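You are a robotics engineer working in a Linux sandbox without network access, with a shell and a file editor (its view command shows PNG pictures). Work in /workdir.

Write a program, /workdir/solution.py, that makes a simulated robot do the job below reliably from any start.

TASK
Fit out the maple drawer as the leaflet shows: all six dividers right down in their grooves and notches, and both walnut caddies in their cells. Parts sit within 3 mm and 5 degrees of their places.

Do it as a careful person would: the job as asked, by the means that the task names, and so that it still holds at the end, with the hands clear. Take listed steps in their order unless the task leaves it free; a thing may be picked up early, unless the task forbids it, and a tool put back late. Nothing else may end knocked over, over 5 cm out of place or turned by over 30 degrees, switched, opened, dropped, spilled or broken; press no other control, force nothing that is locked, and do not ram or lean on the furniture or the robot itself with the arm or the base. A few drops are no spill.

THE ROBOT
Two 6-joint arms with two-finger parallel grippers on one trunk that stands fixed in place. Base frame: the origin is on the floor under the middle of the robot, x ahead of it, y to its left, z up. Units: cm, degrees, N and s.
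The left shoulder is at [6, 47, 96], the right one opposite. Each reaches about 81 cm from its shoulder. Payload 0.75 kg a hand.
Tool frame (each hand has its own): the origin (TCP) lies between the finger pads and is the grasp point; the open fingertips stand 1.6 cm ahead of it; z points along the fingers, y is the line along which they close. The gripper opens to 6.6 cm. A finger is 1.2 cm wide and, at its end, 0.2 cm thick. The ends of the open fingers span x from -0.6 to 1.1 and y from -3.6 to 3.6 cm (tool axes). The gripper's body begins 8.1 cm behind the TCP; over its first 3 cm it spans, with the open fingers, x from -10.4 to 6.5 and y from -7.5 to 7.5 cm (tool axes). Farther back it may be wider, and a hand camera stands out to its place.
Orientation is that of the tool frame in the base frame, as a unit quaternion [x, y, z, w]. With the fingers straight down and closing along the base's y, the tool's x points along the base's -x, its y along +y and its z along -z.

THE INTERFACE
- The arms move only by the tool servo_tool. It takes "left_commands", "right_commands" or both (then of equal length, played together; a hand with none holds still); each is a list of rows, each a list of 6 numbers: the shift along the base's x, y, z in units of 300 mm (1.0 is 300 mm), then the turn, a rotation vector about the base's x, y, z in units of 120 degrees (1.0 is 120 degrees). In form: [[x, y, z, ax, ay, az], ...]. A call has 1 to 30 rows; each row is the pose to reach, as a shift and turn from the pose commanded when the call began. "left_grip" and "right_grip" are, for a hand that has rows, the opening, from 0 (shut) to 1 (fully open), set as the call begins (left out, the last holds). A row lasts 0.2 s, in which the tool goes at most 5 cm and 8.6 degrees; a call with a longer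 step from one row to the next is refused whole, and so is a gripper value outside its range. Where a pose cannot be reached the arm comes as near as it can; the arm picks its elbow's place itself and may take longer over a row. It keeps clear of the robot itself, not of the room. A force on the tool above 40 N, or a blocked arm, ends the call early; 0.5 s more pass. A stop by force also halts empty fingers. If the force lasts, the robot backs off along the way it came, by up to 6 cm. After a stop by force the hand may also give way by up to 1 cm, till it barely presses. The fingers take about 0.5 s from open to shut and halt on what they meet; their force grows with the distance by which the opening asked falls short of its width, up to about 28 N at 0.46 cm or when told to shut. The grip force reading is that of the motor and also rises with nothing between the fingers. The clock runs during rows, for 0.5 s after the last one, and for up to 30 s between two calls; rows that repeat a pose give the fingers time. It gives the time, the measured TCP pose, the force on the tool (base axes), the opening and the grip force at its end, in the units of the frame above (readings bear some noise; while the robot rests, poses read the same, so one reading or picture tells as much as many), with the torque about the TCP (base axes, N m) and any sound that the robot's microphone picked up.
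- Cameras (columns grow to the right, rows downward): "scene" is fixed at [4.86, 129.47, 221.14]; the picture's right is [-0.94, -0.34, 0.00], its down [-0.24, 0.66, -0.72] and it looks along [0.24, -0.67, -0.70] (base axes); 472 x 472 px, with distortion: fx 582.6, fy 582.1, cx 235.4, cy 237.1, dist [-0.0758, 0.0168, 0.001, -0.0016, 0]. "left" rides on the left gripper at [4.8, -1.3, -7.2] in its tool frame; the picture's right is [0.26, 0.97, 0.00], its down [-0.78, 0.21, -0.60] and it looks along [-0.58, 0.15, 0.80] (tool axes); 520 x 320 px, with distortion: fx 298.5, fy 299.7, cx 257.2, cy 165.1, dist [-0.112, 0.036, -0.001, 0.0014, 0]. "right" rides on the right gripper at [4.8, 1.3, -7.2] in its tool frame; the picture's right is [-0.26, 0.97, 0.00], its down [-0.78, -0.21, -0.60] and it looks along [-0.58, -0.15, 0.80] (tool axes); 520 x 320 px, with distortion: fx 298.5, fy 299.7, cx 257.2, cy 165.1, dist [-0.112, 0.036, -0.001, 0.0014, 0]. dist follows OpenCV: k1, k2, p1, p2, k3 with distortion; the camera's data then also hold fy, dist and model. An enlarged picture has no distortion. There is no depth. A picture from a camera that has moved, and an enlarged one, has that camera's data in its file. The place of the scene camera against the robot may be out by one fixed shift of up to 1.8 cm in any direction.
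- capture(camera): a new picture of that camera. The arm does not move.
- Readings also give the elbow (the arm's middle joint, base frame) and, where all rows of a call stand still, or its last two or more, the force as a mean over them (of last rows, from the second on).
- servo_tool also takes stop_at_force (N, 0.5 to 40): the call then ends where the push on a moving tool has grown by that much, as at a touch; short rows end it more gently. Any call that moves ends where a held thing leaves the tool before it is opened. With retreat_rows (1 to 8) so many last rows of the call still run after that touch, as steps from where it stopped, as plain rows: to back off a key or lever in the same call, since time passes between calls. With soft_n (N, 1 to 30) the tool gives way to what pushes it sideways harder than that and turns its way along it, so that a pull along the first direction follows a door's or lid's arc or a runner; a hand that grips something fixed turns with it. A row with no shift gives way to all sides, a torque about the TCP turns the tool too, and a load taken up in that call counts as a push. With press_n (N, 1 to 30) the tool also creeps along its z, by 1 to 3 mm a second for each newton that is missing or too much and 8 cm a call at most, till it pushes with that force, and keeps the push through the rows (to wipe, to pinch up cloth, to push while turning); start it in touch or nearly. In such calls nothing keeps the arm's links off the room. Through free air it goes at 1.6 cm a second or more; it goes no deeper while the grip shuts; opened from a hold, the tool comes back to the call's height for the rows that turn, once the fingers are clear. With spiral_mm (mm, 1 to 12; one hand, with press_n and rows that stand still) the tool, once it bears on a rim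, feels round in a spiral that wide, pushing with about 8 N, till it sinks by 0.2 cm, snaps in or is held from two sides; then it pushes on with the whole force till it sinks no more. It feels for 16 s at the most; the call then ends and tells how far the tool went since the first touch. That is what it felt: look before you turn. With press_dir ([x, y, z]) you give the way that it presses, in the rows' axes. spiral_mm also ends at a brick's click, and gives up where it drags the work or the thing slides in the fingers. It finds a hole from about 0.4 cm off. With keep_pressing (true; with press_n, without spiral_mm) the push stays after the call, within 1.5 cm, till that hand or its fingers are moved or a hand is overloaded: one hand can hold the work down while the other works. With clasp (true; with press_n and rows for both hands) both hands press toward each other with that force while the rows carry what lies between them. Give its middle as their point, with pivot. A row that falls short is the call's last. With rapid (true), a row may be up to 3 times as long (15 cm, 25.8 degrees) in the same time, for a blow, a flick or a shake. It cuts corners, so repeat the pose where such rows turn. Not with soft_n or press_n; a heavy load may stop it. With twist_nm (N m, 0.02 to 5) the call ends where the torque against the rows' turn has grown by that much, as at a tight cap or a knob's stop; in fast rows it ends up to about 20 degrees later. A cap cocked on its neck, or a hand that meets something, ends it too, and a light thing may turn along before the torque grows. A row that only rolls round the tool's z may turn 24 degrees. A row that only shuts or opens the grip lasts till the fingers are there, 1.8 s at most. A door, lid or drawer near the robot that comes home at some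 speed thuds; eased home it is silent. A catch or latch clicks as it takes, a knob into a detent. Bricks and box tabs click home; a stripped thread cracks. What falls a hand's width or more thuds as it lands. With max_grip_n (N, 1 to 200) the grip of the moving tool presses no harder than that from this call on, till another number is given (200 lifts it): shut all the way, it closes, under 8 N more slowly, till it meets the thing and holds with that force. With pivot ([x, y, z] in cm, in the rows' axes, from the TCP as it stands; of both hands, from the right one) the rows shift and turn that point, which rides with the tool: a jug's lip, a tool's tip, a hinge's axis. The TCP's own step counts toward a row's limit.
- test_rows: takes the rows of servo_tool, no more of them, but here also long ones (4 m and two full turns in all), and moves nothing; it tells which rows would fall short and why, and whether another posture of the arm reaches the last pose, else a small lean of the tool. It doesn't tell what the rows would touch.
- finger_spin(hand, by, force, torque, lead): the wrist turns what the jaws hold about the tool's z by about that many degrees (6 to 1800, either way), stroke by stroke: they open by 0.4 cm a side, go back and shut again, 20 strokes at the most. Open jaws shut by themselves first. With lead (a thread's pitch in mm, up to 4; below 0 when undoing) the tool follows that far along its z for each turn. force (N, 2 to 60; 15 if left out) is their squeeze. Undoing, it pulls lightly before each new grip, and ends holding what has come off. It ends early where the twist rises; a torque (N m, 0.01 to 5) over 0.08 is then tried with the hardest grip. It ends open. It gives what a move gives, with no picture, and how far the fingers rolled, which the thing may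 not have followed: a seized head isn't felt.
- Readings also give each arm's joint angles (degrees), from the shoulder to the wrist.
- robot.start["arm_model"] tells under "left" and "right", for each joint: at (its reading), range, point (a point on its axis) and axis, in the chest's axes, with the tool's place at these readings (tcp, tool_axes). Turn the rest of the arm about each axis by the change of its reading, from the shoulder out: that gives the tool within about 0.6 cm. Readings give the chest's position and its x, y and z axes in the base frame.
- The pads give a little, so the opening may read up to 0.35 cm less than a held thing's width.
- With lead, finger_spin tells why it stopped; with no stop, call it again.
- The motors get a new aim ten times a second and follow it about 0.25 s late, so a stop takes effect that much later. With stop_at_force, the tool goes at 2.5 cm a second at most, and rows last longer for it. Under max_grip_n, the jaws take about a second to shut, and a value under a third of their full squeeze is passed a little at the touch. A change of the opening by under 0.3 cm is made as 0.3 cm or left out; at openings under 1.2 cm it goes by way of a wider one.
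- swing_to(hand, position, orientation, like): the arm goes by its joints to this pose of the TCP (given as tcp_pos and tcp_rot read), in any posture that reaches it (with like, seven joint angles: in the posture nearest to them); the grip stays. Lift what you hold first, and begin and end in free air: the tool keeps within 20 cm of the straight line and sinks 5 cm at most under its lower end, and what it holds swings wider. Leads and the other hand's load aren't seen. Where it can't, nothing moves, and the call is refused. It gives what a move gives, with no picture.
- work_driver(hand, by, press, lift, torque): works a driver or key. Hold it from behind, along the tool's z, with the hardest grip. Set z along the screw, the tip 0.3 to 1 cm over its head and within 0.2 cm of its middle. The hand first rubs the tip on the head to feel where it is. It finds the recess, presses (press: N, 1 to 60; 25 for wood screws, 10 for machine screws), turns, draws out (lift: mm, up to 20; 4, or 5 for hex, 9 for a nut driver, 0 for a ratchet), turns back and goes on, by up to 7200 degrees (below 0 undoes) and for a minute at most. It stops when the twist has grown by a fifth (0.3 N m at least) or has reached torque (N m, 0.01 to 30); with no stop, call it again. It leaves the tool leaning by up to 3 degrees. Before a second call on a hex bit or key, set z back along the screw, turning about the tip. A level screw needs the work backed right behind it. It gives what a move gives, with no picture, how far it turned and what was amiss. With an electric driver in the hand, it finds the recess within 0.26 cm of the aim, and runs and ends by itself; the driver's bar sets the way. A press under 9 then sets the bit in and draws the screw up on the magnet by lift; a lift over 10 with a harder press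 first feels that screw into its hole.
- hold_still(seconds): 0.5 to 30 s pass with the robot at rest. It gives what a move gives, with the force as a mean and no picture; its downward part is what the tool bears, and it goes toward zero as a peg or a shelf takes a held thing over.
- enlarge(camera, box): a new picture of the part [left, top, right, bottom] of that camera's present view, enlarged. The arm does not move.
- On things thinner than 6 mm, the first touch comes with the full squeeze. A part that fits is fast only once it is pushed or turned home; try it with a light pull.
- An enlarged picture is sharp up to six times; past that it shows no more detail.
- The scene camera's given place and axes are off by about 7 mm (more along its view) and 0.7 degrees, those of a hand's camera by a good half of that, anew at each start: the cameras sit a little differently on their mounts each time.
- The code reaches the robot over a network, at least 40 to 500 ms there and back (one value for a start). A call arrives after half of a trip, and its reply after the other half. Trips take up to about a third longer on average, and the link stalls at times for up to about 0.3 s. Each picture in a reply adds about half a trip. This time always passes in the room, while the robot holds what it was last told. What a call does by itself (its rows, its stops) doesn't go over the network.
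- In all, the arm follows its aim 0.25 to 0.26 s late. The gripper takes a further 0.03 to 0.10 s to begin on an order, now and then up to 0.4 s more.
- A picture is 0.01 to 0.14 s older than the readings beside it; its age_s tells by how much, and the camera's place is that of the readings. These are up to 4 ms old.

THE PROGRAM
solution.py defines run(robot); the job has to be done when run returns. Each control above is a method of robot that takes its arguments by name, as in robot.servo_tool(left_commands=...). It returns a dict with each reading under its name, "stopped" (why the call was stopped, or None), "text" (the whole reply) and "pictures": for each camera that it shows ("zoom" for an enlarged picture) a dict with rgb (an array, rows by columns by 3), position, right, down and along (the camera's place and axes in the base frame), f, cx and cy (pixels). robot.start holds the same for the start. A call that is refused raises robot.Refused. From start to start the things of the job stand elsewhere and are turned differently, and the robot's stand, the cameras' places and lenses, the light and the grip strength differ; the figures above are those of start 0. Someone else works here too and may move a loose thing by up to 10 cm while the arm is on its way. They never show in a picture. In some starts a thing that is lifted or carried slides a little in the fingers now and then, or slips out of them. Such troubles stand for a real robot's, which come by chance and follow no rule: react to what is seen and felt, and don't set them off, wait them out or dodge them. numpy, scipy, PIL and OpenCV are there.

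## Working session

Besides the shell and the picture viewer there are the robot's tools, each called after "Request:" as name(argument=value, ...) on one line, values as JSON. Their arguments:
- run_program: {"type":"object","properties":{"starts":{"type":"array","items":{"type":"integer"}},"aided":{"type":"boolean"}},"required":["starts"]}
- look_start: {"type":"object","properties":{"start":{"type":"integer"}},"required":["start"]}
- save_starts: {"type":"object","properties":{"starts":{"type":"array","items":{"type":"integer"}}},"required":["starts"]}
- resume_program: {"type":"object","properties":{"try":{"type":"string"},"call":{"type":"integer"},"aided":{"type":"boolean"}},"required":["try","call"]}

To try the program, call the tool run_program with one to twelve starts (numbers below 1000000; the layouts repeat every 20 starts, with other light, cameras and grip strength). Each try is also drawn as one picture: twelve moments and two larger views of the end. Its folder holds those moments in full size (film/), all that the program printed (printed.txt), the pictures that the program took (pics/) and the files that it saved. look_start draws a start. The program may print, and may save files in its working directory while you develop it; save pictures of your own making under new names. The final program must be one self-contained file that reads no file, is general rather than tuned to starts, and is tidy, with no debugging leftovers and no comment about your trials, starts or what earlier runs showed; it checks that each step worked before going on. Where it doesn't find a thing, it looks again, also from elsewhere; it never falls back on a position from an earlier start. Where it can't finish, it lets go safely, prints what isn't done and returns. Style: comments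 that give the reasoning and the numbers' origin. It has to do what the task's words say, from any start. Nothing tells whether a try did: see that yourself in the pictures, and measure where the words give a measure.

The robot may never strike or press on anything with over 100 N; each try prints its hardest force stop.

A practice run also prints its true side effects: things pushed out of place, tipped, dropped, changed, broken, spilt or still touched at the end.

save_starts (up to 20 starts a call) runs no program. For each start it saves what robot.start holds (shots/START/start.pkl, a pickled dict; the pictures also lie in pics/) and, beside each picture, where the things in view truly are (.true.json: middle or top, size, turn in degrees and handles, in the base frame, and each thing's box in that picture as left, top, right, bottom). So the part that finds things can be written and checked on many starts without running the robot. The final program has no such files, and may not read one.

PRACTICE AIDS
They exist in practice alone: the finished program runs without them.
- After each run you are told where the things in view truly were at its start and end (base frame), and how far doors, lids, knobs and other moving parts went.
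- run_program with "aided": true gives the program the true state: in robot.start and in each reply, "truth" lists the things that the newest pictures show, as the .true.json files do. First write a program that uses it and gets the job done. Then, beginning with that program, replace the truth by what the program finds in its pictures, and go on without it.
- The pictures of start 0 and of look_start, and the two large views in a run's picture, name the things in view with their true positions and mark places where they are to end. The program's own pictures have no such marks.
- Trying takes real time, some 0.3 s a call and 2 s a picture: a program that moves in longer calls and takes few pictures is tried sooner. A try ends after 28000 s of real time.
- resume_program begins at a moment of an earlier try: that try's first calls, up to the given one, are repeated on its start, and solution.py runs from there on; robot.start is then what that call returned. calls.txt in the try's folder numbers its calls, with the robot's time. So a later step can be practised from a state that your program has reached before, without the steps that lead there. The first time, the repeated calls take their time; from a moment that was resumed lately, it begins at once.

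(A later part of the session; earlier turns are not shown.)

```bash
cd /workdir; cat src/p3_vision.py src/p4_arm.py
```

```text
# ---------------------------------------------------------------- pictures

# How each wood looks on top and on its sides: log brightness against maple, log of red
# over green. Only the direction of the change across an edge is used.
LOOKS = {'maple': [(0.0, 0.17), (-0.35, 0.2)], 'cherry': [(-0.55, 0.55), (-0.9, 0.68)],
         'walnut': [(-1.2, 0.3), (-1.6, 0.35)], 'board': [(-0.35, 0.12), (-0.6, 0.15)]}
BACKGROUND = [(-0.3, 0.15)] * 2


def grown(mask, pixels):
    return cv2.dilate(mask.astype(np.uint8), np.ones((2 * pixels + 1,) * 2, np.uint8)) > 0


class View:
    """A pinhole camera that rides on a frame, with the pixels that the robot hides."""

    def __init__(self, frame, mount, f, centre, size):
        self.frame, self.mount, self.f, self.centre = frame, mount, f, np.array(centre)
        self.size = np.array(size)
        self.hidden = np.zeros(size[::-1], bool)
        self.refresh()

    def refresh(self):
        self.T = self.frame.pose() @ self.mount

    def project(self, points):
        C = apply(inv(self.T), points)
        return C[..., :2] / np.maximum(C[..., 2:], 0.1) * self.f + self.centre, C[..., 2]

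    def rays(self, pixels):
        return np.c_[(pixels - self.centre) / self.f, np.ones(len(pixels))] @ self.T[:3, :3].T

    def outline(self, points):
        """The pixels that the hull of these points covers."""
        mask = np.zeros(self.hidden.shape, np.uint8)
        cv2.fillConvexPoly(mask, cv2.convexHull(self.project(points)[0].round().astype(np.int32)), 1)
        return mask > 0

    def discs(self, balls, extra=0.0):
        """The pixels that balls [x, y, z, radius] cover."""
        mask = np.zeros(self.hidden.shape, np.uint8)
        for pixel, depth, radius in zip(*self.project(balls[:, :3]), balls[:, 3] + extra):
            if depth > radius:
                cv2.circle(mask, tuple(map(int, pixel)), int(1.15 * self.f * radius / depth), 1, -1)
        return mask > 0

    def develop(self, rgb):
        """Take a picture in and sort its pixels by colour. The light differs, so colours
        are taken against the pale wood that fills most of any picture of the table."""
        self.rgb = cv2.GaussianBlur(rgb.astype(np.float32), (0, 0), 0.7)
        log = np.log(self.rgb + 4)
        light, red, yellow = log.mean(2), log[..., 0] - log[..., 1], log[..., 1] - log[..., 2]
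        wood = (light >= np.percentile(light, 55)) & (abs(yellow - 0.3) < 0.2) & (abs(red - 0.13) < 0.15)
        wood |= not wood.any()
        light, red, yellow = (a - np.median(a[wood]) for a in (light, red, yellow))
        self.colours = {
            'cherry': np.clip((red - 0.17) / 0.12, 0, 1) * (yellow > -0.15),
            'walnut': np.clip((red - 0.6 * yellow - 0.03) / 0.08, 0, 1) * (light < -0.55) * (yellow < 0.08)
            * (red < 0.32) * (red > 0)}
        grey = ((light < -0.45) & (red < 0.03) & (yellow < -0.06)).astype(np.uint8)
        self.grey = cv2.morphologyEx(grey, cv2.MORPH_OPEN, np.ones((3, 3), np.uint8)) > 0


def cast(bodies, origin, rays):
    """For each ray the distance (in lengths of the ray), body and normal that it first meets."""
    every = np.arange(len(rays))
    far, which, normal = np.full(len(rays), 1e3), np.full(len(rays), -1), np.zeros((len(rays), 3))
    for k, body in enumerate(bodies):
        T = body.pose()
        local = rays @ T[:3, :3] + 1e-9
        t = (body.shape.boxes[:, :, None] - apply(inv(T), origin)) / local
        entry = t.min(1)
        near = entry.max(2)
        near[(near > t.max(1).min(2)) | (near < 0)] = np.inf
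        box = near.argmin(0)
        hit = near[box, every] < far
        axis = entry[box, every].argmax(1)
        far[hit], which[hit] = near[box, every][hit], k
        normal[hit] = (T[:3, :3].T[axis] * -np.sign(local[every, axis])[:, None])[hit]
    return far, which, normal


class Edges:
    """Points on the edges of the wanted bodies that a view should show, some pixels apart."""

    def __init__(self, view, bodies, wanted, spacing=6):
        view.refresh()
        found = [self._points(view, body, spacing) for body in wanted]
        self.owner = np.repeat(np.arange(len(wanted)), [len(f[0]) for f in found])
        self.pixel, self.depth, self.across, self.slope, self.edge = map(np.concatenate, zip(*found))
        self.edge = self.edge * len(wanted) + self.owner
        self._keep(cast(bodies, view.T[:3, 3], view.rays(self.pixel))[0] > self.depth - 0.06)

    def _keep(self, which):
        for name, values in vars(self).items():
            setattr(self, name, values[which])

    @staticmethod
    def _points(view, body, spacing):
        T, shape = body.pose(), body.shape
        pixel, depth = view.project(apply(T, shape.points))
        inside = (depth > 1.5) & (pixel > 3).all(1) & (pixel < view.size - 4).all(1)
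        advance = np.minimum(norm(np.diff(pixel, axis=0, prepend=pixel[:1])), spacing)
        advance[np.diff(shape.edge, prepend=-1) != 0] = spacing
        keep = np.flatnonzero(inside & (np.diff(np.cumsum(advance) // spacing, prepend=-1) > 0))
        keep = keep[~view.hidden[tuple(pixel[keep].round().astype(int).T[::-1])]]
        points, pixel, depth = shape.points[keep], pixel[keep], depth[keep]
        along = unit(view.project(apply(T, points + 0.01 * shape.along[keep]))[0] - pixel)
        across = along[:, ::-1] * [-1, 1]
        # Pixels that the edge moves across itself for each component of a step of the body.
        inward = -(across * (pixel - view.centre)).sum(1) / view.f
        push = np.c_[across, inward] * (view.f / depth)[:, None] @ view.T[:3, :3].T @ T[:3, :3]
        return pixel, depth, across, np.c_[push, np.cross(points, push)], shape.edge[keep]

    def expect(self, view, bodies):
        """Work out how the look should change across each edge, and drop the flush ones."""
        looks = np.array([LOOKS[body.shape.wood] for body in bodies] + [BACKGROUND])
        sides = []
        for sign in (-1, 1):
            rays = view.rays(self.pixel + 1.3 * sign * self.across)
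            far, which, normal = cast(bodies, view.T[:3, 3], rays)
            sides.append((looks[which, (normal[:, Z] < 0.7) * 1], which, normal, rays * far[:, None]))
        (look0, which0, normal0, hit0), (look1, which1, normal1, hit1) = sides
        parallel = (which0 == which1) & ((normal0 * normal1).sum(1) > 0.9)
        rise = ((hit1 - hit0) * normal0).sum(1)
        self.change = look1 - look0
        self.change[:, 0] += 0.6 * np.sign(rise) * (parallel & (abs(rise) < 0.6))   # grooves are dark
        self._keep(~parallel | (abs(rise) > 0.1))

    def measure(self, view, reach):
        """Offsets and strengths of the three best steps in the picture across each edge."""
        offsets = np.arange(-reach - 2, reach + 2.1, 0.5)
        along = self.across[:, None, None, ::-1] * [1, -1] * np.array([[-2], [0], [2]])
        grid = self.pixel[:, None, None] + self.across[:, None, None] * offsets[:, None, None] + along
        u, v = grid.reshape(len(grid), -1, 2).astype(np.float32).transpose(2, 0, 1)
        colour = cv2.remap(view.rgb, u, v, cv2.INTER_CUBIC, borderMode=cv2.BORDER_REPLICATE)
        colour = colour.reshape(len(grid), -1, 3, 3).mean(2)
        hidden = cv2.remap(view.hidden.astype(np.uint8), u, v, cv2.INTER_NEAREST, borderValue=1)
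        hidden = hidden.reshape(len(grid), -1, 3).any(2)[:, 2:-2]
        rise = colour[:, 2:] - colour[:, :-2]
        ratio = rise / (cv2.blur(colour, (13, 1))[:, 1:-1] + 15)
        seen = np.stack([ratio.mean(2), 2 * (ratio[..., 0] - ratio[..., 1])], 2)
        expected = self.change * [1, 2]
        self.plain = norm(expected) > 0.5       # otherwise the change may go either way
        score = np.where(self.plain[:, None], (seen * unit(expected)[:, None]).sum(2), norm(seen))
        peak = score[:, 1:-1]
        peak = peak * ((peak > score[:, :-2]) & (peak >= score[:, 2:]) & (peak > 0.025) & ~hidden)
        i, j = np.arange(len(grid))[:, None], np.argsort(-peak, 1)[:, :3]
        a, b, c = (norm(rise)[i, j + k] for k in range(3))
        fine = np.clip(0.25 * (a - c) / np.minimum(a - 2 * b + c, -1e-6), -0.75, 0.75)
        return offsets[j + 2] + fine, peak[i, j]

    def precision(self, view):
        """Weight of each point: 0.5 px of noise of its own, and an error that it shares
        with its whole edge, 0.25 px from blur and 0.15 mm from the model."""
        _, edge, count = np.unique(self.edge, return_inverse=True, return_counts=True)
        return 1 / (0.5 ** 2 + count[edge] / 2 * (0.25 ** 2 + (0.015 * view.f / self.depth) ** 2))


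def fit_edges(belief, view, bodies, wanted):
    """Put the correction on trial that lays the model's edges on the picture's. Gives its
    information and, for each body, the share and the number of its plain edge points found."""
    for reach in (10, 5, 2.5):
        edges = Edges(view, bodies, wanted)
        edges.expect(view, bodies)
        if len(edges.owner) < 10:
            return np.zeros_like(belief.P), {body: (0.0, 0) for body in wanted}
        offsets, strengths = edges.measure(view, reach)
        J = np.zeros((len(offsets), len(belief.x)))
        for k, body in enumerate(wanted):
            J[edges.owner == k] = edges.slope[edges.owner == k] @ body.motion_against(view.frame)
        window = np.minimum(reach, 2 + 3 * np.sqrt(abs((J @ belief.P * J).sum(1))))
        offsets, precision = offsets + (J @ belief.x)[:, None], edges.precision(view)
        for narrowing in 0.75 ** np.arange(7):
            width = np.maximum(0.9, 0.75 * window * narrowing)
            miss = (offsets - (J @ belief.x)[:, None]) / width[:, None]
            weights = np.minimum(strengths / 0.12, 1) * np.exp(-0.5 * miss ** 2)
            weights /= weights.sum(1, keepdims=True) + 0.15      # the rest: no edge is the right one
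            trust = J.T * (precision * (0.9 / width))
            H = trust * weights.sum(1) @ J
            belief.x = belief.solve(H, trust @ (weights * offsets).sum(1))
    view.refresh()
    view.edges, view.weights = edges, weights.sum(1)
    found = [weights.sum(1)[edges.plain & (edges.owner == k)] for k in range(len(wanted))]
    return H, {body: (w.sum() / max(len(w), 1), len(w)) for body, w in zip(wanted, found)}


BOX_EDGES = np.array([(i, i | bit) for i in range(8) for bit in (1, 2, 4) if not i & bit])


def covered(view, sums, corners):
    """Sum of a map over the outline of each of many boxes; sums runs along the map's rows."""
    pixel = view.project(corners)[0].astype(np.float32)
    top, bottom = (np.clip(a, 0, view.size[1] - 1) for a in (pixel[..., 1].min(1), pixel[..., 1].max(1)))
    rows = top[:, None] + np.outer(bottom - top, np.arange(0.5, 20, dtype=np.float32) / 20)
    a, b = pixel[:, None, BOX_EDGES[:, 0]], pixel[:, None, BOX_EDGES[:, 1]]
    t = (rows[..., None] - a[..., 1]) / (b[..., 1] - a[..., 1] + 1e-4)
    column, crosses = a[..., 0] + t * (b[..., 0] - a[..., 0]), (t >= 0) & (t <= 1)
    left, right = np.where(crosses, column, 1e4).min(2), np.where(crosses, column, -1).max(2)
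    left, right = (np.clip(c + 0.5, 0, view.size[0]).astype(int) for c in (np.minimum(left, right), right))
    rows = rows.round().astype(int)
    return (sums[rows, right] - sums[rows, left]).mean(1) * (bottom - top)


def search(view, evidence, T, boxes, doubt, tries=2000):
    """The step of the pose T, drawn from the covariance doubt, that lays the boxes riding on
    it on most evidence; and that evidence. The best draws are varied less and less."""
    rng = np.random.default_rng(0)
    sums = np.pad(np.cumsum(evidence, 1), ((0, 0), (1, 0)))
    values, vectors = np.linalg.eigh(doubt)
    root = vectors * np.sqrt(abs(values))
    draws = np.r_[np.zeros((1, 6)), 1.3 * rng.normal(size=(tries, 6))]
    for width in (0.5, 0.3, 0.2, 0.12, 0.07, 0.04, 0.02, 0):
        steps = draws @ root.T
        R = Rotation.from_rotvec(steps[:, 3:]).as_matrix()
        score = sum(covered(view, sums, apply(T, corners @ R.transpose(0, 2, 1) + steps[:, None, :3]))
                    for corners in boxes)
        best = np.argsort(0.002 * abs(score.max()) * (draws ** 2).sum(1) - score)[:25]
        draws = np.r_[draws[best], np.repeat(draws[best], 16, 0) + width * rng.normal(size=(400, 6))]
    return steps[best[0]], score[best[0]]


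# ---------------------------------------------------------------- the arms

JOINTS = [0, 1, 3, 4, 5, 6]             # the readings list a third joint that never moves
DOWN = np.diag([-1.0, 1.0, -1.0])       # fingers down, closing along y
OPEN = 6.6

# Outline of the open +y finger as its camera sees it, in tool axes: upper edge, the tip's
# two corners, lower edge. Triangulated from the two hand cameras.
FINGER = np.array([[1.69, 4.82, -2.0], [0.95, 3.33, 1.6], [-0.03, 3.28, 1.48], [-1.23, 3.6, -2.0]])


def finger_balls(opening):
    """Balls [x, y, z, radius] in tool axes that fill the fingers; they taper as FINGER does."""
    balls = []
    for back in (0.3, 1.0, 1.9, 3.0, 4.4, 6.2, 8.2):
        radius = max(0.3, 0.1 + 0.21 * back)
        for x in (-0.05 - 0.33 * back + radius, 0.95 + 0.2 * back - radius):
            balls += [[x, side * (opening / 2 + radius), 1.6 - back, radius] for side in (-1, 1)]
    return np.array(balls)


# The gripper's body, after the span given for it, and the hand camera.
HAND_BALLS = np.array([[x, y, -11.0, 3.0] for x in (-7.4, -2.0, 3.5) for y in (-4.5, 0, 4.5)]
                      + [[4.8, 0, -8.2, 2.2], [0, 0, -15.0, 4.5], [0, 0, -20.0, 4.5]])


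class Linkage(Frame):
    """An arm's six joints from the shoulder on. What is uncertain is each joint's zero."""

    def __init__(self, belief, parent, model):
        super().__init__(belief, parent, None, np.full(6, 3 * DEG))
        points = np.array(model['point'])
        self.side = np.sign(model['axis'][0][Z])      # the left arm counts three joints backward
        self.lengths = norm(np.diff([points[1], points[3], points[5], model['tcp']], axis=0))
        upper = rot(Z, -self.side * model['at'][0] * DEG) @ (points[3] - points[1])
        self.crank = np.arctan2(upper[X], upper[Z]) - model['at'][1] * DEG     # the elbow is set off
        self.limits = np.array(model['range'])[JOINTS] * DEG
        self.q, self.zeros = np.zeros(6), np.zeros(6)

    def forward(self, q):
        """The tool's pose, and the axis of each joint and a point on it."""
        A = rot(Z, self.side * q[0])
        B = A @ rot(Y, q[1] + q[2] - np.pi / 2)
        C = B @ rot(X, self.side * q[3]) @ rot(Y, q[4])
        elbow = A @ rot(Y, q[1] + self.crank)[:, Z] * self.lengths[0]
        wrist = elbow + B[:, X] * self.lengths[1]
        T = pose(C @ rot(X, self.side * q[5]) @ rot(Y, np.pi / 2), wrist + C[:, X] * self.lengths[2])
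        axes = np.array([self.side * A[:, Z], A[:, Y], A[:, Y], self.side * B[:, X], C[:, Y], self.side * C[:, X]])
        return T, axes, np.array([np.zeros(3), np.zeros(3), elbow, wrist, wrist, wrist])

    def backward(self, T):
        """Joint angles, elbow up, that put the tool at T; None where it is too far."""
        (a, b, c), R = self.lengths, T[:3, :3]
        wrist = T[:3, 3] - R[:, Z] * c
        far = norm(wrist)
        if not 15 < far < a + b:
            return None
        heading = np.arctan2(wrist[Y], wrist[X])
        lean = np.arccos(wrist[Z] / far) - np.arccos((a * a + far * far - b * b) / (2 * a * far))
        bend = np.arccos((far * far - a * a - b * b) / (2 * a * b))
        M = (rot(Z, heading) @ rot(Y, lean + bend - np.pi / 2)).T @ R @ rot(Y, -np.pi / 2)
        return np.array([self.side * heading, lean - self.crank, bend + self.crank,
                         self.side * np.arctan2(M[1, 0], -M[2, 0]), np.arccos(np.clip(M[0, 0], -1, 1)),
                         self.side * np.arctan2(M[0, 1], M[0, 2])])

    def rates(self, q):
        """Shift and turn of the tool, in the shoulder's axes, for each joint's turn."""
        T, axes, points = self.forward(q)
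        return np.c_[np.cross(axes, T[:3, 3] - points), axes].T

    def true_angles(self):
        return self.q + self.zeros + self.belief.x[self.slot]

    def settle(self):
        self.zeros = self.zeros + self.belief.x[self.slot]

    def own_pose(self):
        return self.forward(self.true_angles())[0]

    def own_motion(self):
        return adjoint(pose(self.own_pose()[:3, :3].T)) @ self.rates(self.true_angles())


class Arm:
    """One arm, moved by its joints: rows are the poses of chosen joint angles, so that none
    can be out of reach. Angles q are those that the motors read."""

    WANDER = spread(0.04, 0.06)     # what the calibration leaves unexplained, anew in each posture

    def __init__(self, robot, name, belief):
        self.robot, self.name, self.belief = robot, name, belief
        model, picture = robot.start['arm_model'][name], robot.start['pictures'][name]
        self.shoulder = np.array(model['point'][1]) + np.round(robot.start['chest position'], 1)
        self.base = Frame(belief, None, pose(p=self.shoulder), spread(0.6, (0.6, 0.6, 0.3)))
        self.links = Linkage(belief, self.base, model)
        self.wrist = Frame(belief, self.links, pose(), spread(0.5, 0.4))
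        self.hand = Frame(belief, self.wrist, pose(), self.WANDER)      # carries the camera
        self.tool = Frame(belief, self.hand, pose(), spread((0.04, 0.03, 0.08), 0.3))
        self.held = None
        self.lags = np.zeros((2, 6))
        self.read(robot.start)
        self.mount = inv(pose(p=self.shoulder) @ self.links.forward(self.q)[0]) @ camera_pose(picture)
        self.aim_at(self.q)

    @property
    def q(self):
        return self.links.q

    def read(self, reply):
        """Take in the readings. They are rounded, so tool pose and elbow sharpen the angles."""
        value = lambda key: np.array(reply[f'{self.name}_{key}'], float)
        q = value('joint angles')[JOINTS] * DEG
        T, axes, points = self.links.forward(q)
        told = pose(Rotation.from_quat(value('tcp_rot')).as_matrix(), value('tcp_pos') - self.shoulder)
        elbow_rates = np.cross(axes, points[2] - points).T * (np.arange(6) < 2)
        weights = 1 / np.repeat([0.015, 0.001, 0.015, 0.0006, 0.0006], 3)     # noise of each kind
        A = np.r_[self.links.rates(q), elbow_rates, np.eye(6)] * weights[:, None]
        b = np.r_[gap(told, T), value('elbow') - self.shoulder - points[2], np.zeros(6)] * weights
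        q = q + np.linalg.lstsq(A, b, rcond=None)[0]
        kept = np.exp(-norm(q - self.q) / (40 * DEG))
        self.belief.P[self.hand.slot, :] *= kept
        self.belief.P[:, self.hand.slot] *= kept
        self.hand.loosen(self.WANDER * np.sqrt(1 - kept ** 2))
        self.hand.local = step(kept * unstep(self.hand.local))
        self.links.q, self.opening = q, float(value('opening'))

    # Where things are for given angles, and the other way round.

    def tip(self):
        return self.wrist.local @ self.hand.local @ self.tool.local

    def tool_at(self, q):
        return self.base.local @ self.links.forward(q + self.links.zeros)[0] @ self.tip()

    def angles_for(self, T):
        """Angles that truly put the tool at T. None near a joint's limit, or where elbow or
        wrist are so straight that the robot might take the other way round them."""
        true = self.links.backward(inv(self.base.local) @ T @ inv(self.tip()))
        if true is None:
            return None
        q = true - self.links.zeros
        free = (q > self.links.limits[:, 0] + 5 * DEG) & (q < self.links.limits[:, 1] - 5 * DEG)
        bent = min(q[2], true[2]) - self.links.crank > 18 * DEG and min(q[4], true[4]) > 15 * DEG
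        return q if free.all() and bent else None

    def balls(self, q=None, opening=None):
        """Balls [x, y, z, radius] that fill fingers, hand and arm."""
        q = self.q if q is None else q
        balls = np.r_[finger_balls(self.opening if opening is None else opening), HAND_BALLS]
        balls[:, :3] = apply(self.tool_at(q), balls[:, :3])
        shoulder, elbow, wrist = apply(self.base.local, self.links.forward(q + self.links.zeros)[2][1:4])
        links = np.r_[np.linspace(shoulder, elbow, 6)[2:], np.linspace(elbow, wrist, 8)[1:-1]]
        return np.r_[balls, np.c_[links, np.full(len(links), 4.5)]]

    # Moving.

    def lag(self, q, way):
        """How far the command must lead the angles q, for joints that turn up (+1), down (-1)
        or not at all (0): the sag under the arm's weight, plus the friction, which grows with
        that load. The figures are this type of arm's means; self.lags learns the rest."""
        T, axes, points = self.links.forward(q)
        elbow, wrist = points[2], points[3]
        load = np.zeros(6)      # N m, from the links' masses in kg and the joints that bear them
        for mass, centre, n in ((0.8, 0.7 * elbow, 2), (0.75, (elbow + wrist) / 2, 3),
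                                (0.9, 0.6 * wrist + 0.4 * T[:3, 3], 5)):
            load[:n] += (axes * np.cross(centre - points, [0, 0, -0.0981 * mass])).sum(1)[:n]
        sag = np.array([0, -0.15 - 0.13 * load[1], -0.55, -load[3], 0, 0]) * DEG
        friction = np.array([0.22, 0.15 + 0.08 * load[1], 0.5, 0.2, 0.22, 0.35]) * DEG
        return sag + way * friction + (self.lags[0] * (1 - way) + self.lags[1] * (1 + way)) / 2

    def aim_at(self, q):
        """Command the angles outright. Rows count from the commanded pose, which no reading
        tells, so it is set like this at first and after any stop."""
        self.aim = q + self.lag(q, 0)
        T = self.links.forward(self.aim)[0]
        self.read(self.robot.swing_to(hand=self.name, position=(T[:3, 3] + self.shoulder).tolist(),
                                      orientation=Rotation.from_matrix(T[:3, :3]).as_quat().tolist()))

    def send(self, aims, **options):
        """Play commanded angles as rows; False if the robot stopped early. Twenty rows of
        8 degrees stay under the half turn that a rotation vector can tell."""
        scale = np.repeat([30, 120 * DEG], 3)
        for first in range(0, len(aims), 20):
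            batch, T = aims[first:first + 20], self.links.forward(self.aim)[0]
            rows = [(gap(self.links.forward(aim)[0], T) / scale).tolist() for aim in batch]
            reply = self.robot.servo_tool(**{f'{self.name}_commands': rows}, **options)
            self.aim = batch[-1]
            self.read(reply)
            if reply['stopped']:
                print(f"The {self.name} arm stopped: {reply['stopped']}")
                self.aim_at(self.q)
                return False
        return True

    def travel(self, route):
        """Go through the angles of a route, at up to 4.5 cm and 8 degrees a row."""
        corners = [self.aim] + [q + self.lag(q, 0) for q in route]
        fine = np.concatenate([np.linspace(a, b, 24, endpoint=False) for a, b in zip(corners, corners[1:])]
                              + [corners[-1:]])
        poses = [self.links.forward(aim)[0] for aim in fine]
        steps = np.array([gap(b, a) for a, b in zip(poses, poses[1:])])
        rows = np.r_[0, np.cumsum(np.maximum(norm(steps[:, :3]) / 4.5, norm(steps[:, 3:]) / (7.8 * DEG)) + 1e-9)]
        pace = np.r_[0.3, 0.7, np.ones(int(rows[-1])), 0.6, 0.3, 0.1, 0]      # ease in and out
        marks = np.cumsum(pace) / pace.sum() * rows[-1]
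        return self.send(np.array([np.interp(marks, rows, column) for column in fine.T]).T)

    def follow(self, path, hold=1):
        """Go exactly through close angles, one a row, leading each joint by its lag."""
        before, aims, aim = self.q, [], self.aim
        way, last = np.zeros(6), self.q
        for q in path:
            moves = abs(q - last) > 0.025 * DEG
            way, last = np.where(moves, np.sign(q - last), way), np.where(moves, q, last)
            aim = np.where(way != 0, q + self.lag(q, way), aim)
            aims.append(aim)
        done = self.send(aims + aims[-1:] * hold)
        return done, way, before

    def learn(self, way, before):
        """After a move through free air, the lag that each moved joint was left with."""
        error = self.aim - self.q - self.lag(self.q, way)
        moved = way * (self.q - before) > 0.04 * DEG
        for j in np.flatnonzero(way):
            if moved[j] or way[j] * error[j] > 0:
                self.lags[int(way[j] > 0), j] += error[j] * (0.7 if moved[j] else 1.0)

    def grip(self, opening):
        """Open or shut the fingers, without moving."""
        self.send([self.aim] * 3, **{f'{self.name}_grip': min(opening / OPEN, 1.0)})


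def camera_pose(picture):
    axes = np.array([picture['right'], picture['down'], picture['along']]).T
    return pose(Rotation.from_matrix(axes).as_matrix(), picture['position'])
```

```bash
cd /workdir; cat src/p5_room.py src/p6_setup.py; cat dev/build.sh dev/rec.py dev/e4.py
```

```text
# ---------------------------------------------------------------- the workplace

# Space kept free for things that are not modelled, as boxes (pose, low, high). On the
# board: the table, cloths up to 13 cm high beside it, and the leaflet, which leans back
# behind it. On the robot's base: its own deck.
KEEP_OUT = [(pose(), (-25, -99, -9), (60, 99, -BOARD)),
            (pose(), (-25, -99, 0), (60, -47, 13)), (pose(), (-25, 51, 0), (60, 99, 8)),
            (pose(rot(Y, 31 * DEG), (17, 0, -BOARD)), (0, -32, 0), (30, 32, 36))]
DECK = (pose(), (-40, -99, 0), (17, 99, 89))


def box_distance(balls, boxes):
    """The least distance from any ball to any box (pose, low, high)."""
    poses, low, high = boxes
    local = balls[:, :3] @ poses[:, :3, :3] - poses[:, None, :3, 3] @ poses[:, :3, :3]
    outside = np.maximum(low[:, None] - local, local - high[:, None])
    return (norm(np.maximum(outside, 0)) + np.minimum(outside.max(2), 0) - balls[:, 3]).min()


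def ball_distance(some, others):
    return (norm(some[:, None, :3] - others[:, :3]) - some[:, 3:] - others[:, 3]).min()


def part_balls(shape, T):
    axes = [np.linspace(a + 0.3, b - 0.3, int((b - a) / 2.4 + 1.5)) for a, b in zip(shape.low, shape.high)]
    points = apply(T, list(itertools.product(*axes)))
    return np.c_[points, np.full(len(points), 0.3)]


class Workplace:
    """The robot and the kit as they are believed to be: looking at them, and moving among them."""

    def __init__(self, robot):
        self.robot, self.belief, self.rng = robot, Belief(), np.random.default_rng(0)
        belief = self.belief
        self.arms = [Arm(robot, name, belief) for name in ('left', 'right')]
        self.scene = Frame(belief, None, camera_pose(robot.start['pictures']['scene']), spread(1.3, 0.7))
        # Until it is found, the kit is somewhere on the table between the arms.
        self.board = Body(belief, 'board', None, pose(p=(43, 0, TABLE + BOARD)), spread((10, 12, 0.3), (0.1, 0.1, 5)))
        # Cleats and racks leave the drawer and the dividers a little play.
        self.drawer = Body(belief, 'drawer', self.board, pose(), spread((0.08, 0.08, 0.01), (0.03, 0.03, 0.2)))
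        self.dividers = [Body(belief, name, self.board, pose(p=(0, y, 0)), spread((0.15, 0.04, 0.01), (1, 0.03, 0.2)))
                         for name, y, _ in RACKS]
        self.caddies = [Body(belief, 'caddy', self.board, pose(), np.zeros(6)) for _ in range(2)]
        self.known = [self.board, self.drawer] + self.dividers      # the caddies join when found

    def other(self, arm):
        return self.arms[arm is self.arms[0]]

    # Keeping clear.

    def boxes(self, without=(), keep_out=True):
        boxes = [(T, *box) for body in self.known if body not in without
                 for T in [body.pose()] for box in body.shape.boxes]
        boxes += [DECK] + [(self.board.pose() @ T, low, high) for T, low, high in KEEP_OUT[:4 if keep_out else 1]]
        return [np.array(column, float) for column in zip(*boxes)]

    def balls(self, arm, q=None):
        """Balls that fill an arm and what it holds."""
        if not arm.held:
            return arm.balls(q)
        T = arm.tool_at(arm.q if q is None else q) @ arm.held.local
        return np.r_[arm.balls(q), part_balls(arm.held.shape, T)]

    def clearance_of(self, arm):
        """A function that tells how far the arm, at given angles, is from everything else.
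        The other arm counts as 2.5 cm nearer, since the robot shuns it by its own rules."""
        boxes, other = self.boxes(without=[arm.held]), self.balls(self.other(arm))

        def clearance(q):
            balls = self.balls(arm, q)
            return min(box_distance(balls, boxes), ball_distance(balls, other) - 2.5)
        return clearance

    def margin(self, arm):
        """Clearance wanted on the way: 2 cm for lag and cut corners, and the arm's doubt."""
        return 2 + min(np.sqrt(np.trace(arm.tool.doubt_against(self.drawer)[:3, :3])), 5)

    def route(self, arm, goal):
        """Angles to go through, or None. Ends that lie closer than the margin lower it."""
        clearance = self.clearance_of(arm)
        need = min(self.margin(arm), clearance(arm.q) - 0.4, clearance(goal) - 0.4)

        def free(route):
            return all(clearance(q) >= need for a, b in zip([arm.q] + route, route)
                       for q in self.rng.permutation(np.linspace(a, b, int(norm(b - a) / (4 * DEG)) + 3)))

        def routes():
            yield [goal]
            for height in (4, 8, 14):
                up, over = (arm.angles_for(raised(arm.tool_at(q), height)) for q in (arm.q, goal))
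                yield from ([up, goal], [over, goal], [up, over, goal])
            for wide in np.linspace(5, 30, 60) * DEG:
                via = (arm.q + goal) / 2 + wide * self.rng.normal(size=6) * [1, 0.6, 0.6, 0.5, 0.5, 1.5]
                yield [arm.angles_for(arm.tool_at(via)), goal]
            yield [self.home(arm), goal]
        return next((r for r in routes() if all(q is not None for q in r) and free(r)), None)

    @staticmethod
    def home(arm):
        """High in front of its own shoulder, out of the other arm's way."""
        return arm.angles_for(pose(DOWN, arm.shoulder + (26, 0, 12)))

    def go(self, arm, goal):
        """Take an arm to these angles, sending the other one home if it is in the way."""
        for _ in range(3):
            route, other = self.route(arm, goal), self.other(arm)
            if route is None or ball_distance(self.balls(arm, goal), self.balls(other)) < 4:
                away = self.route(other, self.home(other))
                if away:
                    other.travel(away)
                route = self.route(arm, goal)
            if route and arm.travel(route):
                return
        raise Trouble(f'the {arm.name} arm found no free way')

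    # Looking.

    def view(self, arm=None, picture=None):
        """The view of an arm's camera, or else the scene camera's; with a picture, or as planned."""
        lens = picture or self.robot.start['pictures'][arm.name if arm else 'scene']
        view = View(arm.hand if arm else self.scene, arm.mount if arm else pose(),
                    lens['f'], (lens['cx'], lens['cy']), lens['rgb'].shape[1::-1])
        others = np.concatenate([a.balls() for a in self.arms if a is not arm])
        if arm:
            roots = [FINGER[1] + 2.1 * (FINGER[0] - FINGER[1]), FINGER[2] + 2.1 * (FINGER[3] - FINGER[2])]
            finger = np.r_[FINGER[1:3], roots] + [0, (arm.opening - OPEN) / 2, 0]
            for side in (-1, 1):
                view.hidden |= view.outline(apply(arm.tool.pose(), finger * [1, side, 1]))
        if picture:     # near where the robot should be, its grey tells just where it is
            view.develop(picture['rgb'])
            view.hidden |= view.grey & (grown(view.hidden, 30) | view.discs(others, 3) | (arm is None))
        else:
            view.hidden |= view.discs(others)
        view.hidden = grown(view.hidden, 3)
        return view

    def photograph(self, arm=None, points=None):
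        """A new picture, enlarged to show these points and a little more."""
        name = arm.name if arm else 'scene'
        whole, lens = self.view(arm), self.robot.start['pictures'][name]
        low, high = np.zeros(2), whole.size
        if points is not None:
            ideal = (whole.project(points)[0] - whole.centre) / whole.f
            r2 = np.minimum((ideal ** 2).sum(1, keepdims=True), 1.2)
            pixel = ideal * (1 + lens['dist'][0] * r2 + lens['dist'][1] * r2 ** 2) * whole.f + whole.centre
            half = np.maximum(np.ptp(pixel, axis=0) / 2 + 8, whole.size / 10)     # at most five times
            middle = np.clip((pixel.min(0) + pixel.max(0)) / 2, 20, whole.size - 20)
            low, high = np.maximum(middle - half, 0), np.minimum(middle + half, whole.size)
        reply = self.robot.enlarge(camera=name, box=[int(a) for a in (*low, *high)])
        return self.view(arm, reply['pictures']['zoom'])

    def blur(self, view, body):
        """By how many pixels a body may lie off in a view."""
        C, corners = body.doubt_against(view.frame), body.shape.corners
        worst = max(np.trace(A @ C @ A.T) for A in (np.c_[np.eye(3), -skew(p)] for p in corners))
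        return np.sqrt(worst) * view.f / norm(body.pose()[:3, 3] - view.T[:3, 3])

    def evidence(self, view, group):
        """+1 where a pixel has the group's colour, -0.7 where not; 0 where the robot hides
        it or another thing accounts for the colour."""
        wood = group[0].shape.wood
        evidence = (1.7 * view.colours[wood] - 0.7) * ~view.hidden
        for body in self.known:
            if body.shape.wood == wood and body not in group:
                evidence[grown(view.outline(apply(body.pose(), body.shape.corners)), 2) & (evidence > 0)] = 0
        return evidence

    def seek(self, view, leader, group, tries=2000):
        """Put the correction on trial that lays a rigid group of parts on its colour."""
        view.refresh()
        boxes = [apply(body.pose_in(leader), body.shape.corners) for body in group]
        change, _ = search(view, self.evidence(view, group), leader.pose(), boxes,
                           leader.doubt_against(view.frame), tries)
        goal = leader.pose_in(view.frame) @ step(change)
        for _ in range(3):
            self.belief.explain(leader.motion_against(view.frame), unstep(inv(leader.pose_in(view.frame)) @ goal))

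    def fit(self, view, wanted):
        """Fit the wanted bodies, leaving out those whose edges are not where they should be."""
        start = self.belief.x.copy()
        H, found = fit_edges(self.belief, view, self.known, wanted)
        shown = [body for body in wanted if found[body][1] >= 8]
        good = [body for body in shown if found[body][0] > FOUND]
        if good and good != shown:
            self.belief.x = start
            H = fit_edges(self.belief, view, self.known, [b for b in wanted if b in good or b not in shown])[0]
        return H, found, good

    def examine(self, view, subject=None):
        """Correct the belief by a picture. Gives the bodies that it shows where they are now
        believed to be. Where edges could be mistaken for others, colour finds the way first."""
        wanted, belief, trials = self.known[1:], self.belief, []
        standing = [d for d in self.dividers if d in self.known and d.parent in (self.board, self.drawer)]
        kit_vague = self.blur(view, self.drawer) > 8
        subject_vague = subject is not None and self.blur(view, subject) > 4
        for by_colour in (False, True) if kit_vague or subject_vague else (False,):
            belief.x[:] = 0
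            if by_colour and kit_vague and standing:
                self.seek(view, self.board, standing, 5000)
            if by_colour and subject_vague:
                self.seek(view, subject, [subject])
            H, found, good = self.fit(view, wanted)
            merit = sum((share - 0.4) * count for share, count in found.values())
            trials.append((merit, belief.x.copy(), H, found, good))
        merit, belief.x, H, view.found, good = max(trials, key=lambda trial: trial[0])
        if not good or merit < (40 if kit_vague else 0):
            belief.x[:], good = 0, []
        belief.accept(H * bool(good))
        view.refresh()
        return good

    def viewpoints(self, arm, target, distances, count):
        """Angles, clear of everything, from which an arm's camera has the target in the upper
        middle of its picture, which the open fingers leave free."""
        clearance, margin = self.clearance_of(arm), self.margin(arm)
        for _ in range(60 * count):
            heading, roll = self.rng.uniform(-np.pi, np.pi, 2)
            sight = rot(Z, heading) @ rot(Y, self.rng.uniform(115, 178) * DEG) @ rot(Z, roll)
            camera = pose(sight @ rot(X, -17 * DEG), target - sight[:, Z] * self.rng.uniform(*distances))
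            q = arm.angles_for(camera @ inv(arm.mount) @ arm.tool.local)
            if q is not None and abs(q[3]) < 80 * DEG and abs(q[5]) < 150 * DEG and clearance(q) > margin + 1:
                yield q
                count -= 1
                if not count:
                    return

    def planned_view(self, arm, q):
        """The view that an arm's camera would have at the angles q."""
        now, arm.links.q = arm.q, q
        view = self.view(arm)
        arm.links.q = now
        view.frame, view.mount = self.drawer, inv(self.drawer.pose()) @ view.T
        return view


FOUND = 0.5     # a body counts as seen where this share of its plain edge points is matched


class Survey(Workplace):
    """Finding the kit, and calibrating the arms and cameras on it."""

    def find_kit(self):
        """The scene camera tells roughly where the kit is, by the pattern of red dividers."""
        for arm in self.arms:
            self.go(arm, self.home(arm))
        self.seek(self.photograph(), self.board, self.dividers, 12000)
        self.belief.accept(0 * self.belief.P)
        self.board.reset(None, self.board.local, spread((1.5, 1.5, 0.3), (0.1, 0.1, 1.5)))
        return self.examine(self.photograph(None, apply(self.board.pose(), self.board.shape.corners)))

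    def find_fingers(self, arm, views):
        """Locate the fingers against the camera. They are the one thing that is dark in every view."""
        light = np.log(np.max([view.rgb.mean(2) for view in views], 0) + 10)
        t = np.linspace(0.1, 0.9, 12)[:, None, None]
        lines = np.stack([FINGER[:-1], FINGER[1:]], 1)
        lines = np.r_[lines, lines[:, ::-1] * [1, -1, 1]]      # the finger lies to the left of each line
        points, along = lines[:, 0] + t * (lines[:, 1] - lines[:, 0]), unit(lines[:, 1] - lines[:, 0])
        view, shift = views[0], np.zeros(3)
        view.refresh()
        for width in (24, 16, 10, 6, 3, 2, 1, 1):
            shifts = shift + np.r_[np.zeros((1, 3)), 0.02 * width * self.rng.normal(size=(600, 3))]
            pixel, ahead = (view.project(apply(arm.hand.pose(), p + shifts[:, None, None]))[0]
                            for p in (points, points + 0.01 * along))
            across = unit(ahead - pixel)[..., ::-1] * [-1, 1]
            contrast = 0
            for offset in np.array([-1, -0.5, 0.5, 1]) * width:
                u, v = (pixel + offset * across).reshape(len(shifts), -1, 2).astype(np.float32).transpose(2, 0, 1)
                contrast += np.sign(offset) * cv2.remap(light, u, v, cv2.INTER_LINEAR, borderMode=cv2.BORDER_REPLICATE)
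            shift = shifts[np.minimum(contrast, 2).sum(1).argmax()]
        arm.tool.local = pose(p=shift)

    def calibrate(self, arm):
        """Look at the kit from postures that differ much, first from afar."""
        visited, views = [], []
        for _ in range(16):
            first = len(views) < 2
            side = 0 if first else 10 * np.sign(arm.shoulder[Y]) * (len(views) % 2)
            target = apply(self.drawer.pose(), (0, side, 4))
            options = list(self.viewpoints(arm, target, (42, 55) if first else (22, 42), 24))
            shown = np.array([len(Edges(self.planned_view(arm, q), self.known, self.dividers if first else
                                        [self.drawer], 12).owner) for q in options])
            novelty = [min([norm((q - v) * [1.5, 1.5, 1.5, 1, 1, 0.7]) for v in visited] + [1.5]) for q in options]
            if not options:
                continue
            visited.append(options[np.argmax(shown ** (2 if first else 0.7) * novelty)])
            self.go(arm, visited[-1])
            view = self.photograph(arm)
            if self.examine(view):
                views.append(view)
            if len(views) == 7:
                self.find_fingers(arm, views)
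                return self.go(arm, self.home(arm))
        raise Trouble(f'the {arm.name} camera does not find the drawer')


#!/bin/bash
# usage: build.sh [dev tail files...]
cd /workdir; cat src/p*.py > dev/core.py; cat src/p*.py $(for f in "$@"; do echo dev/$f; done) > solution.py; python3 -m py_compile solution.py && rm -rf __pycache__
# ---- development only
import pickle, os, time
class Recorder:
    def __init__(s,robot):
        s._r=robot; s.Refused=robot.Refused; s.start=robot.start; s.calls=[]
    def __getattr__(s,name):
        f=getattr(s._r,name)
        def call(**kw):
            r=f(**kw); s.calls.append((name,kw,r)); return r
        return call
    def save(s): pickle.dump(dict(start=s.start,calls=s.calls),open('log.pkl','wb'))
np.set_printoptions(precision=2,suppress=True,linewidth=200)
def draw(view,sc=2):
    im=np.clip(view.rgb,0,255).astype(np.uint8); im[view.hidden]=im[view.hidden]//2+np.array([0,0,70],np.uint8)
    im=cv2.resize(im,None,fx=sc,fy=sc,interpolation=cv2.INTER_CUBIC)
    return im
def overlay(w,view,sc=2):
    im=draw(view,sc); e=Edges(view,w.known,w.known[1:],5)
    for p in e.pixel: cv2.circle(im,tuple(np.round((p+.5)*sc-.5).astype(int)),1,(0,255,0),-1)
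    return im
_examine=Workplace.examine
DEV=dict(n=0,save=True,dir='.')
def examine(self,view,subject=None,**kw):
    t=time.process_time(); b=self.blur(view,self.drawer); good=_examine(self,view,subject,**kw); DEV['n']+=1
    cam='scene' if view.frame is self.scene else [a.name for a in self.arms if a.hand is view.frame][0]
    print(f"  look {DEV['n']} call {len(getattr(self.robot,'calls',[]))} {cam} f{view.f:.0f} blur {b:.0f}",' '.join(f"{k.name[:3]}{'' if k in good else '!'}:{a:.2f}/{n}" for k,(a,n) in view.found.items() if n),f'{time.process_time()-t:.1f}s')
    if DEV['save']: cv2.imwrite(f"{DEV['dir']}/v{DEV['n']:03d}.jpg",overlay(self,view)[...,::-1])
    return good
Workplace.examine=examine
def run(robot):
    rec=Recorder(robot)
    try: main(rec)
    finally: rec.save()
def main(robot):
    w=Survey(robot); print('kit',w.find_kit()!=[],unstep(w.board.pose()))
    for a in w.arms:
        w.calibrate(a); print(a.name,'zeros',a.links.zeros/DEG,'tool',a.tool.local[:3,3],'doubt',np.sqrt(np.diag(a.tool.doubt_against(w.drawer)))*[1,1,1,57,57,57])
    L,R=w.arms; K=w.drawer.pose(); extra=[]
    def keep(tag,v):
        extra.append(dict(tag=tag,T=v.T.copy(),f=v.f,c=v.centre,call=len(robot.calls),tools=[a.tool.pose() for a in w.arms],balls=[a.balls() for a in w.arms],K=w.drawer.pose(),board=w.board.pose()))
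    # hand shape
    w.go(R,R.angles_for(K@pose(DOWN@rot(Z,-60*DEG),(-5,-8,17))))
    c=apply(R.tool.pose(),(0,0,-8))
    for el,head in ((100,-90),(110,-50),(135,-100),(105,-130)):
        for roll in np.r_[0:360:15]:
            sight=rot(Z,head*DEG)@rot(Y,el*DEG)@rot(Z,roll*DEG); cam=pose(sight@rot(X,-8*DEG),c-sight[:,Z]*38)
            q=L.angles_for(cam@inv(L.mount))
            if q is not None and abs(q[3])<1.5 and w.clearance_of(L)(q)>3:
                w.go(L,q); v=w.photograph(L); keep('hand',v); break
    v=w.photograph(None,R.balls()[:-10,:3]); keep('hand',v)
    w.go(R,w.home(R))
    # caddy
    for t in robot.start['truth']:
        if t['name']!='walnut caddy': continue
        tr=[x for x in robot.start['truth'] if x['name']=='maple drawer'][0]['centre']
        c=apply(w.board.pose(),np.array(t['centre'])-[tr[0],tr[1],75.2]); print('caddy',t)
        for q in list(w.viewpoints(L,c,(20,26),3)):
            w.go(L,q); w.examine(w.photograph(L)); v=w.photograph(L,c+np.r_[np.eye(3),-np.eye(3)]*6); keep('caddy',v); extra[-1].update(c0=c,yaw=t['yaw'])
    # fine positioning
    for a in w.arms:
        sg=np.sign(a.shoulder[1])
        for p,az,tilt in (((-4,sg*6,12),0,0),((5,sg*8,12),90,0),((-8,sg*3,12),0,-25),((2,sg*10,12),0,-20)):
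            T=K@pose(rot(Z,az*DEG)@rot(Y,tilt*DEG)@DOWN,p); q=a.angles_for(T)
            if q is None: continue
            w.go(a,a.angles_for(raised(T,3))); w.examine(w.photograph(a)); q=a.angles_for(T)
            for k in range(5):
                path=[a.angles_for(raised(T,h)) for h in (2.4,1.8,1.2,.7,.3,.1,0)] if k==0 else [q]
                done,way,before=a.follow(path); a.learn(way,before)
                print(a.name[0],k,way.astype(int),(a.q-q)/DEG,gap(a.tool_at(a.q),T)*[10,10,10,57,57,57])
            for h in (-1,):
                done,way,before=a.follow([a.angles_for(raised(T,h*t)) for t in (.25,.5,.75,1)]); a.learn(way,before)
                print(a.name[0],'D',way.astype(int),(a.q-a.angles_for(raised(T,h)))/DEG,gap(a.tool_at(a.q),raised(T,h))*[10,10,10,57,57,57])
        print('lags',a.lags/DEG)
        w.go(a,w.home(a))
    pickle.dump(extra,open('extra.pkl','wb'))
```

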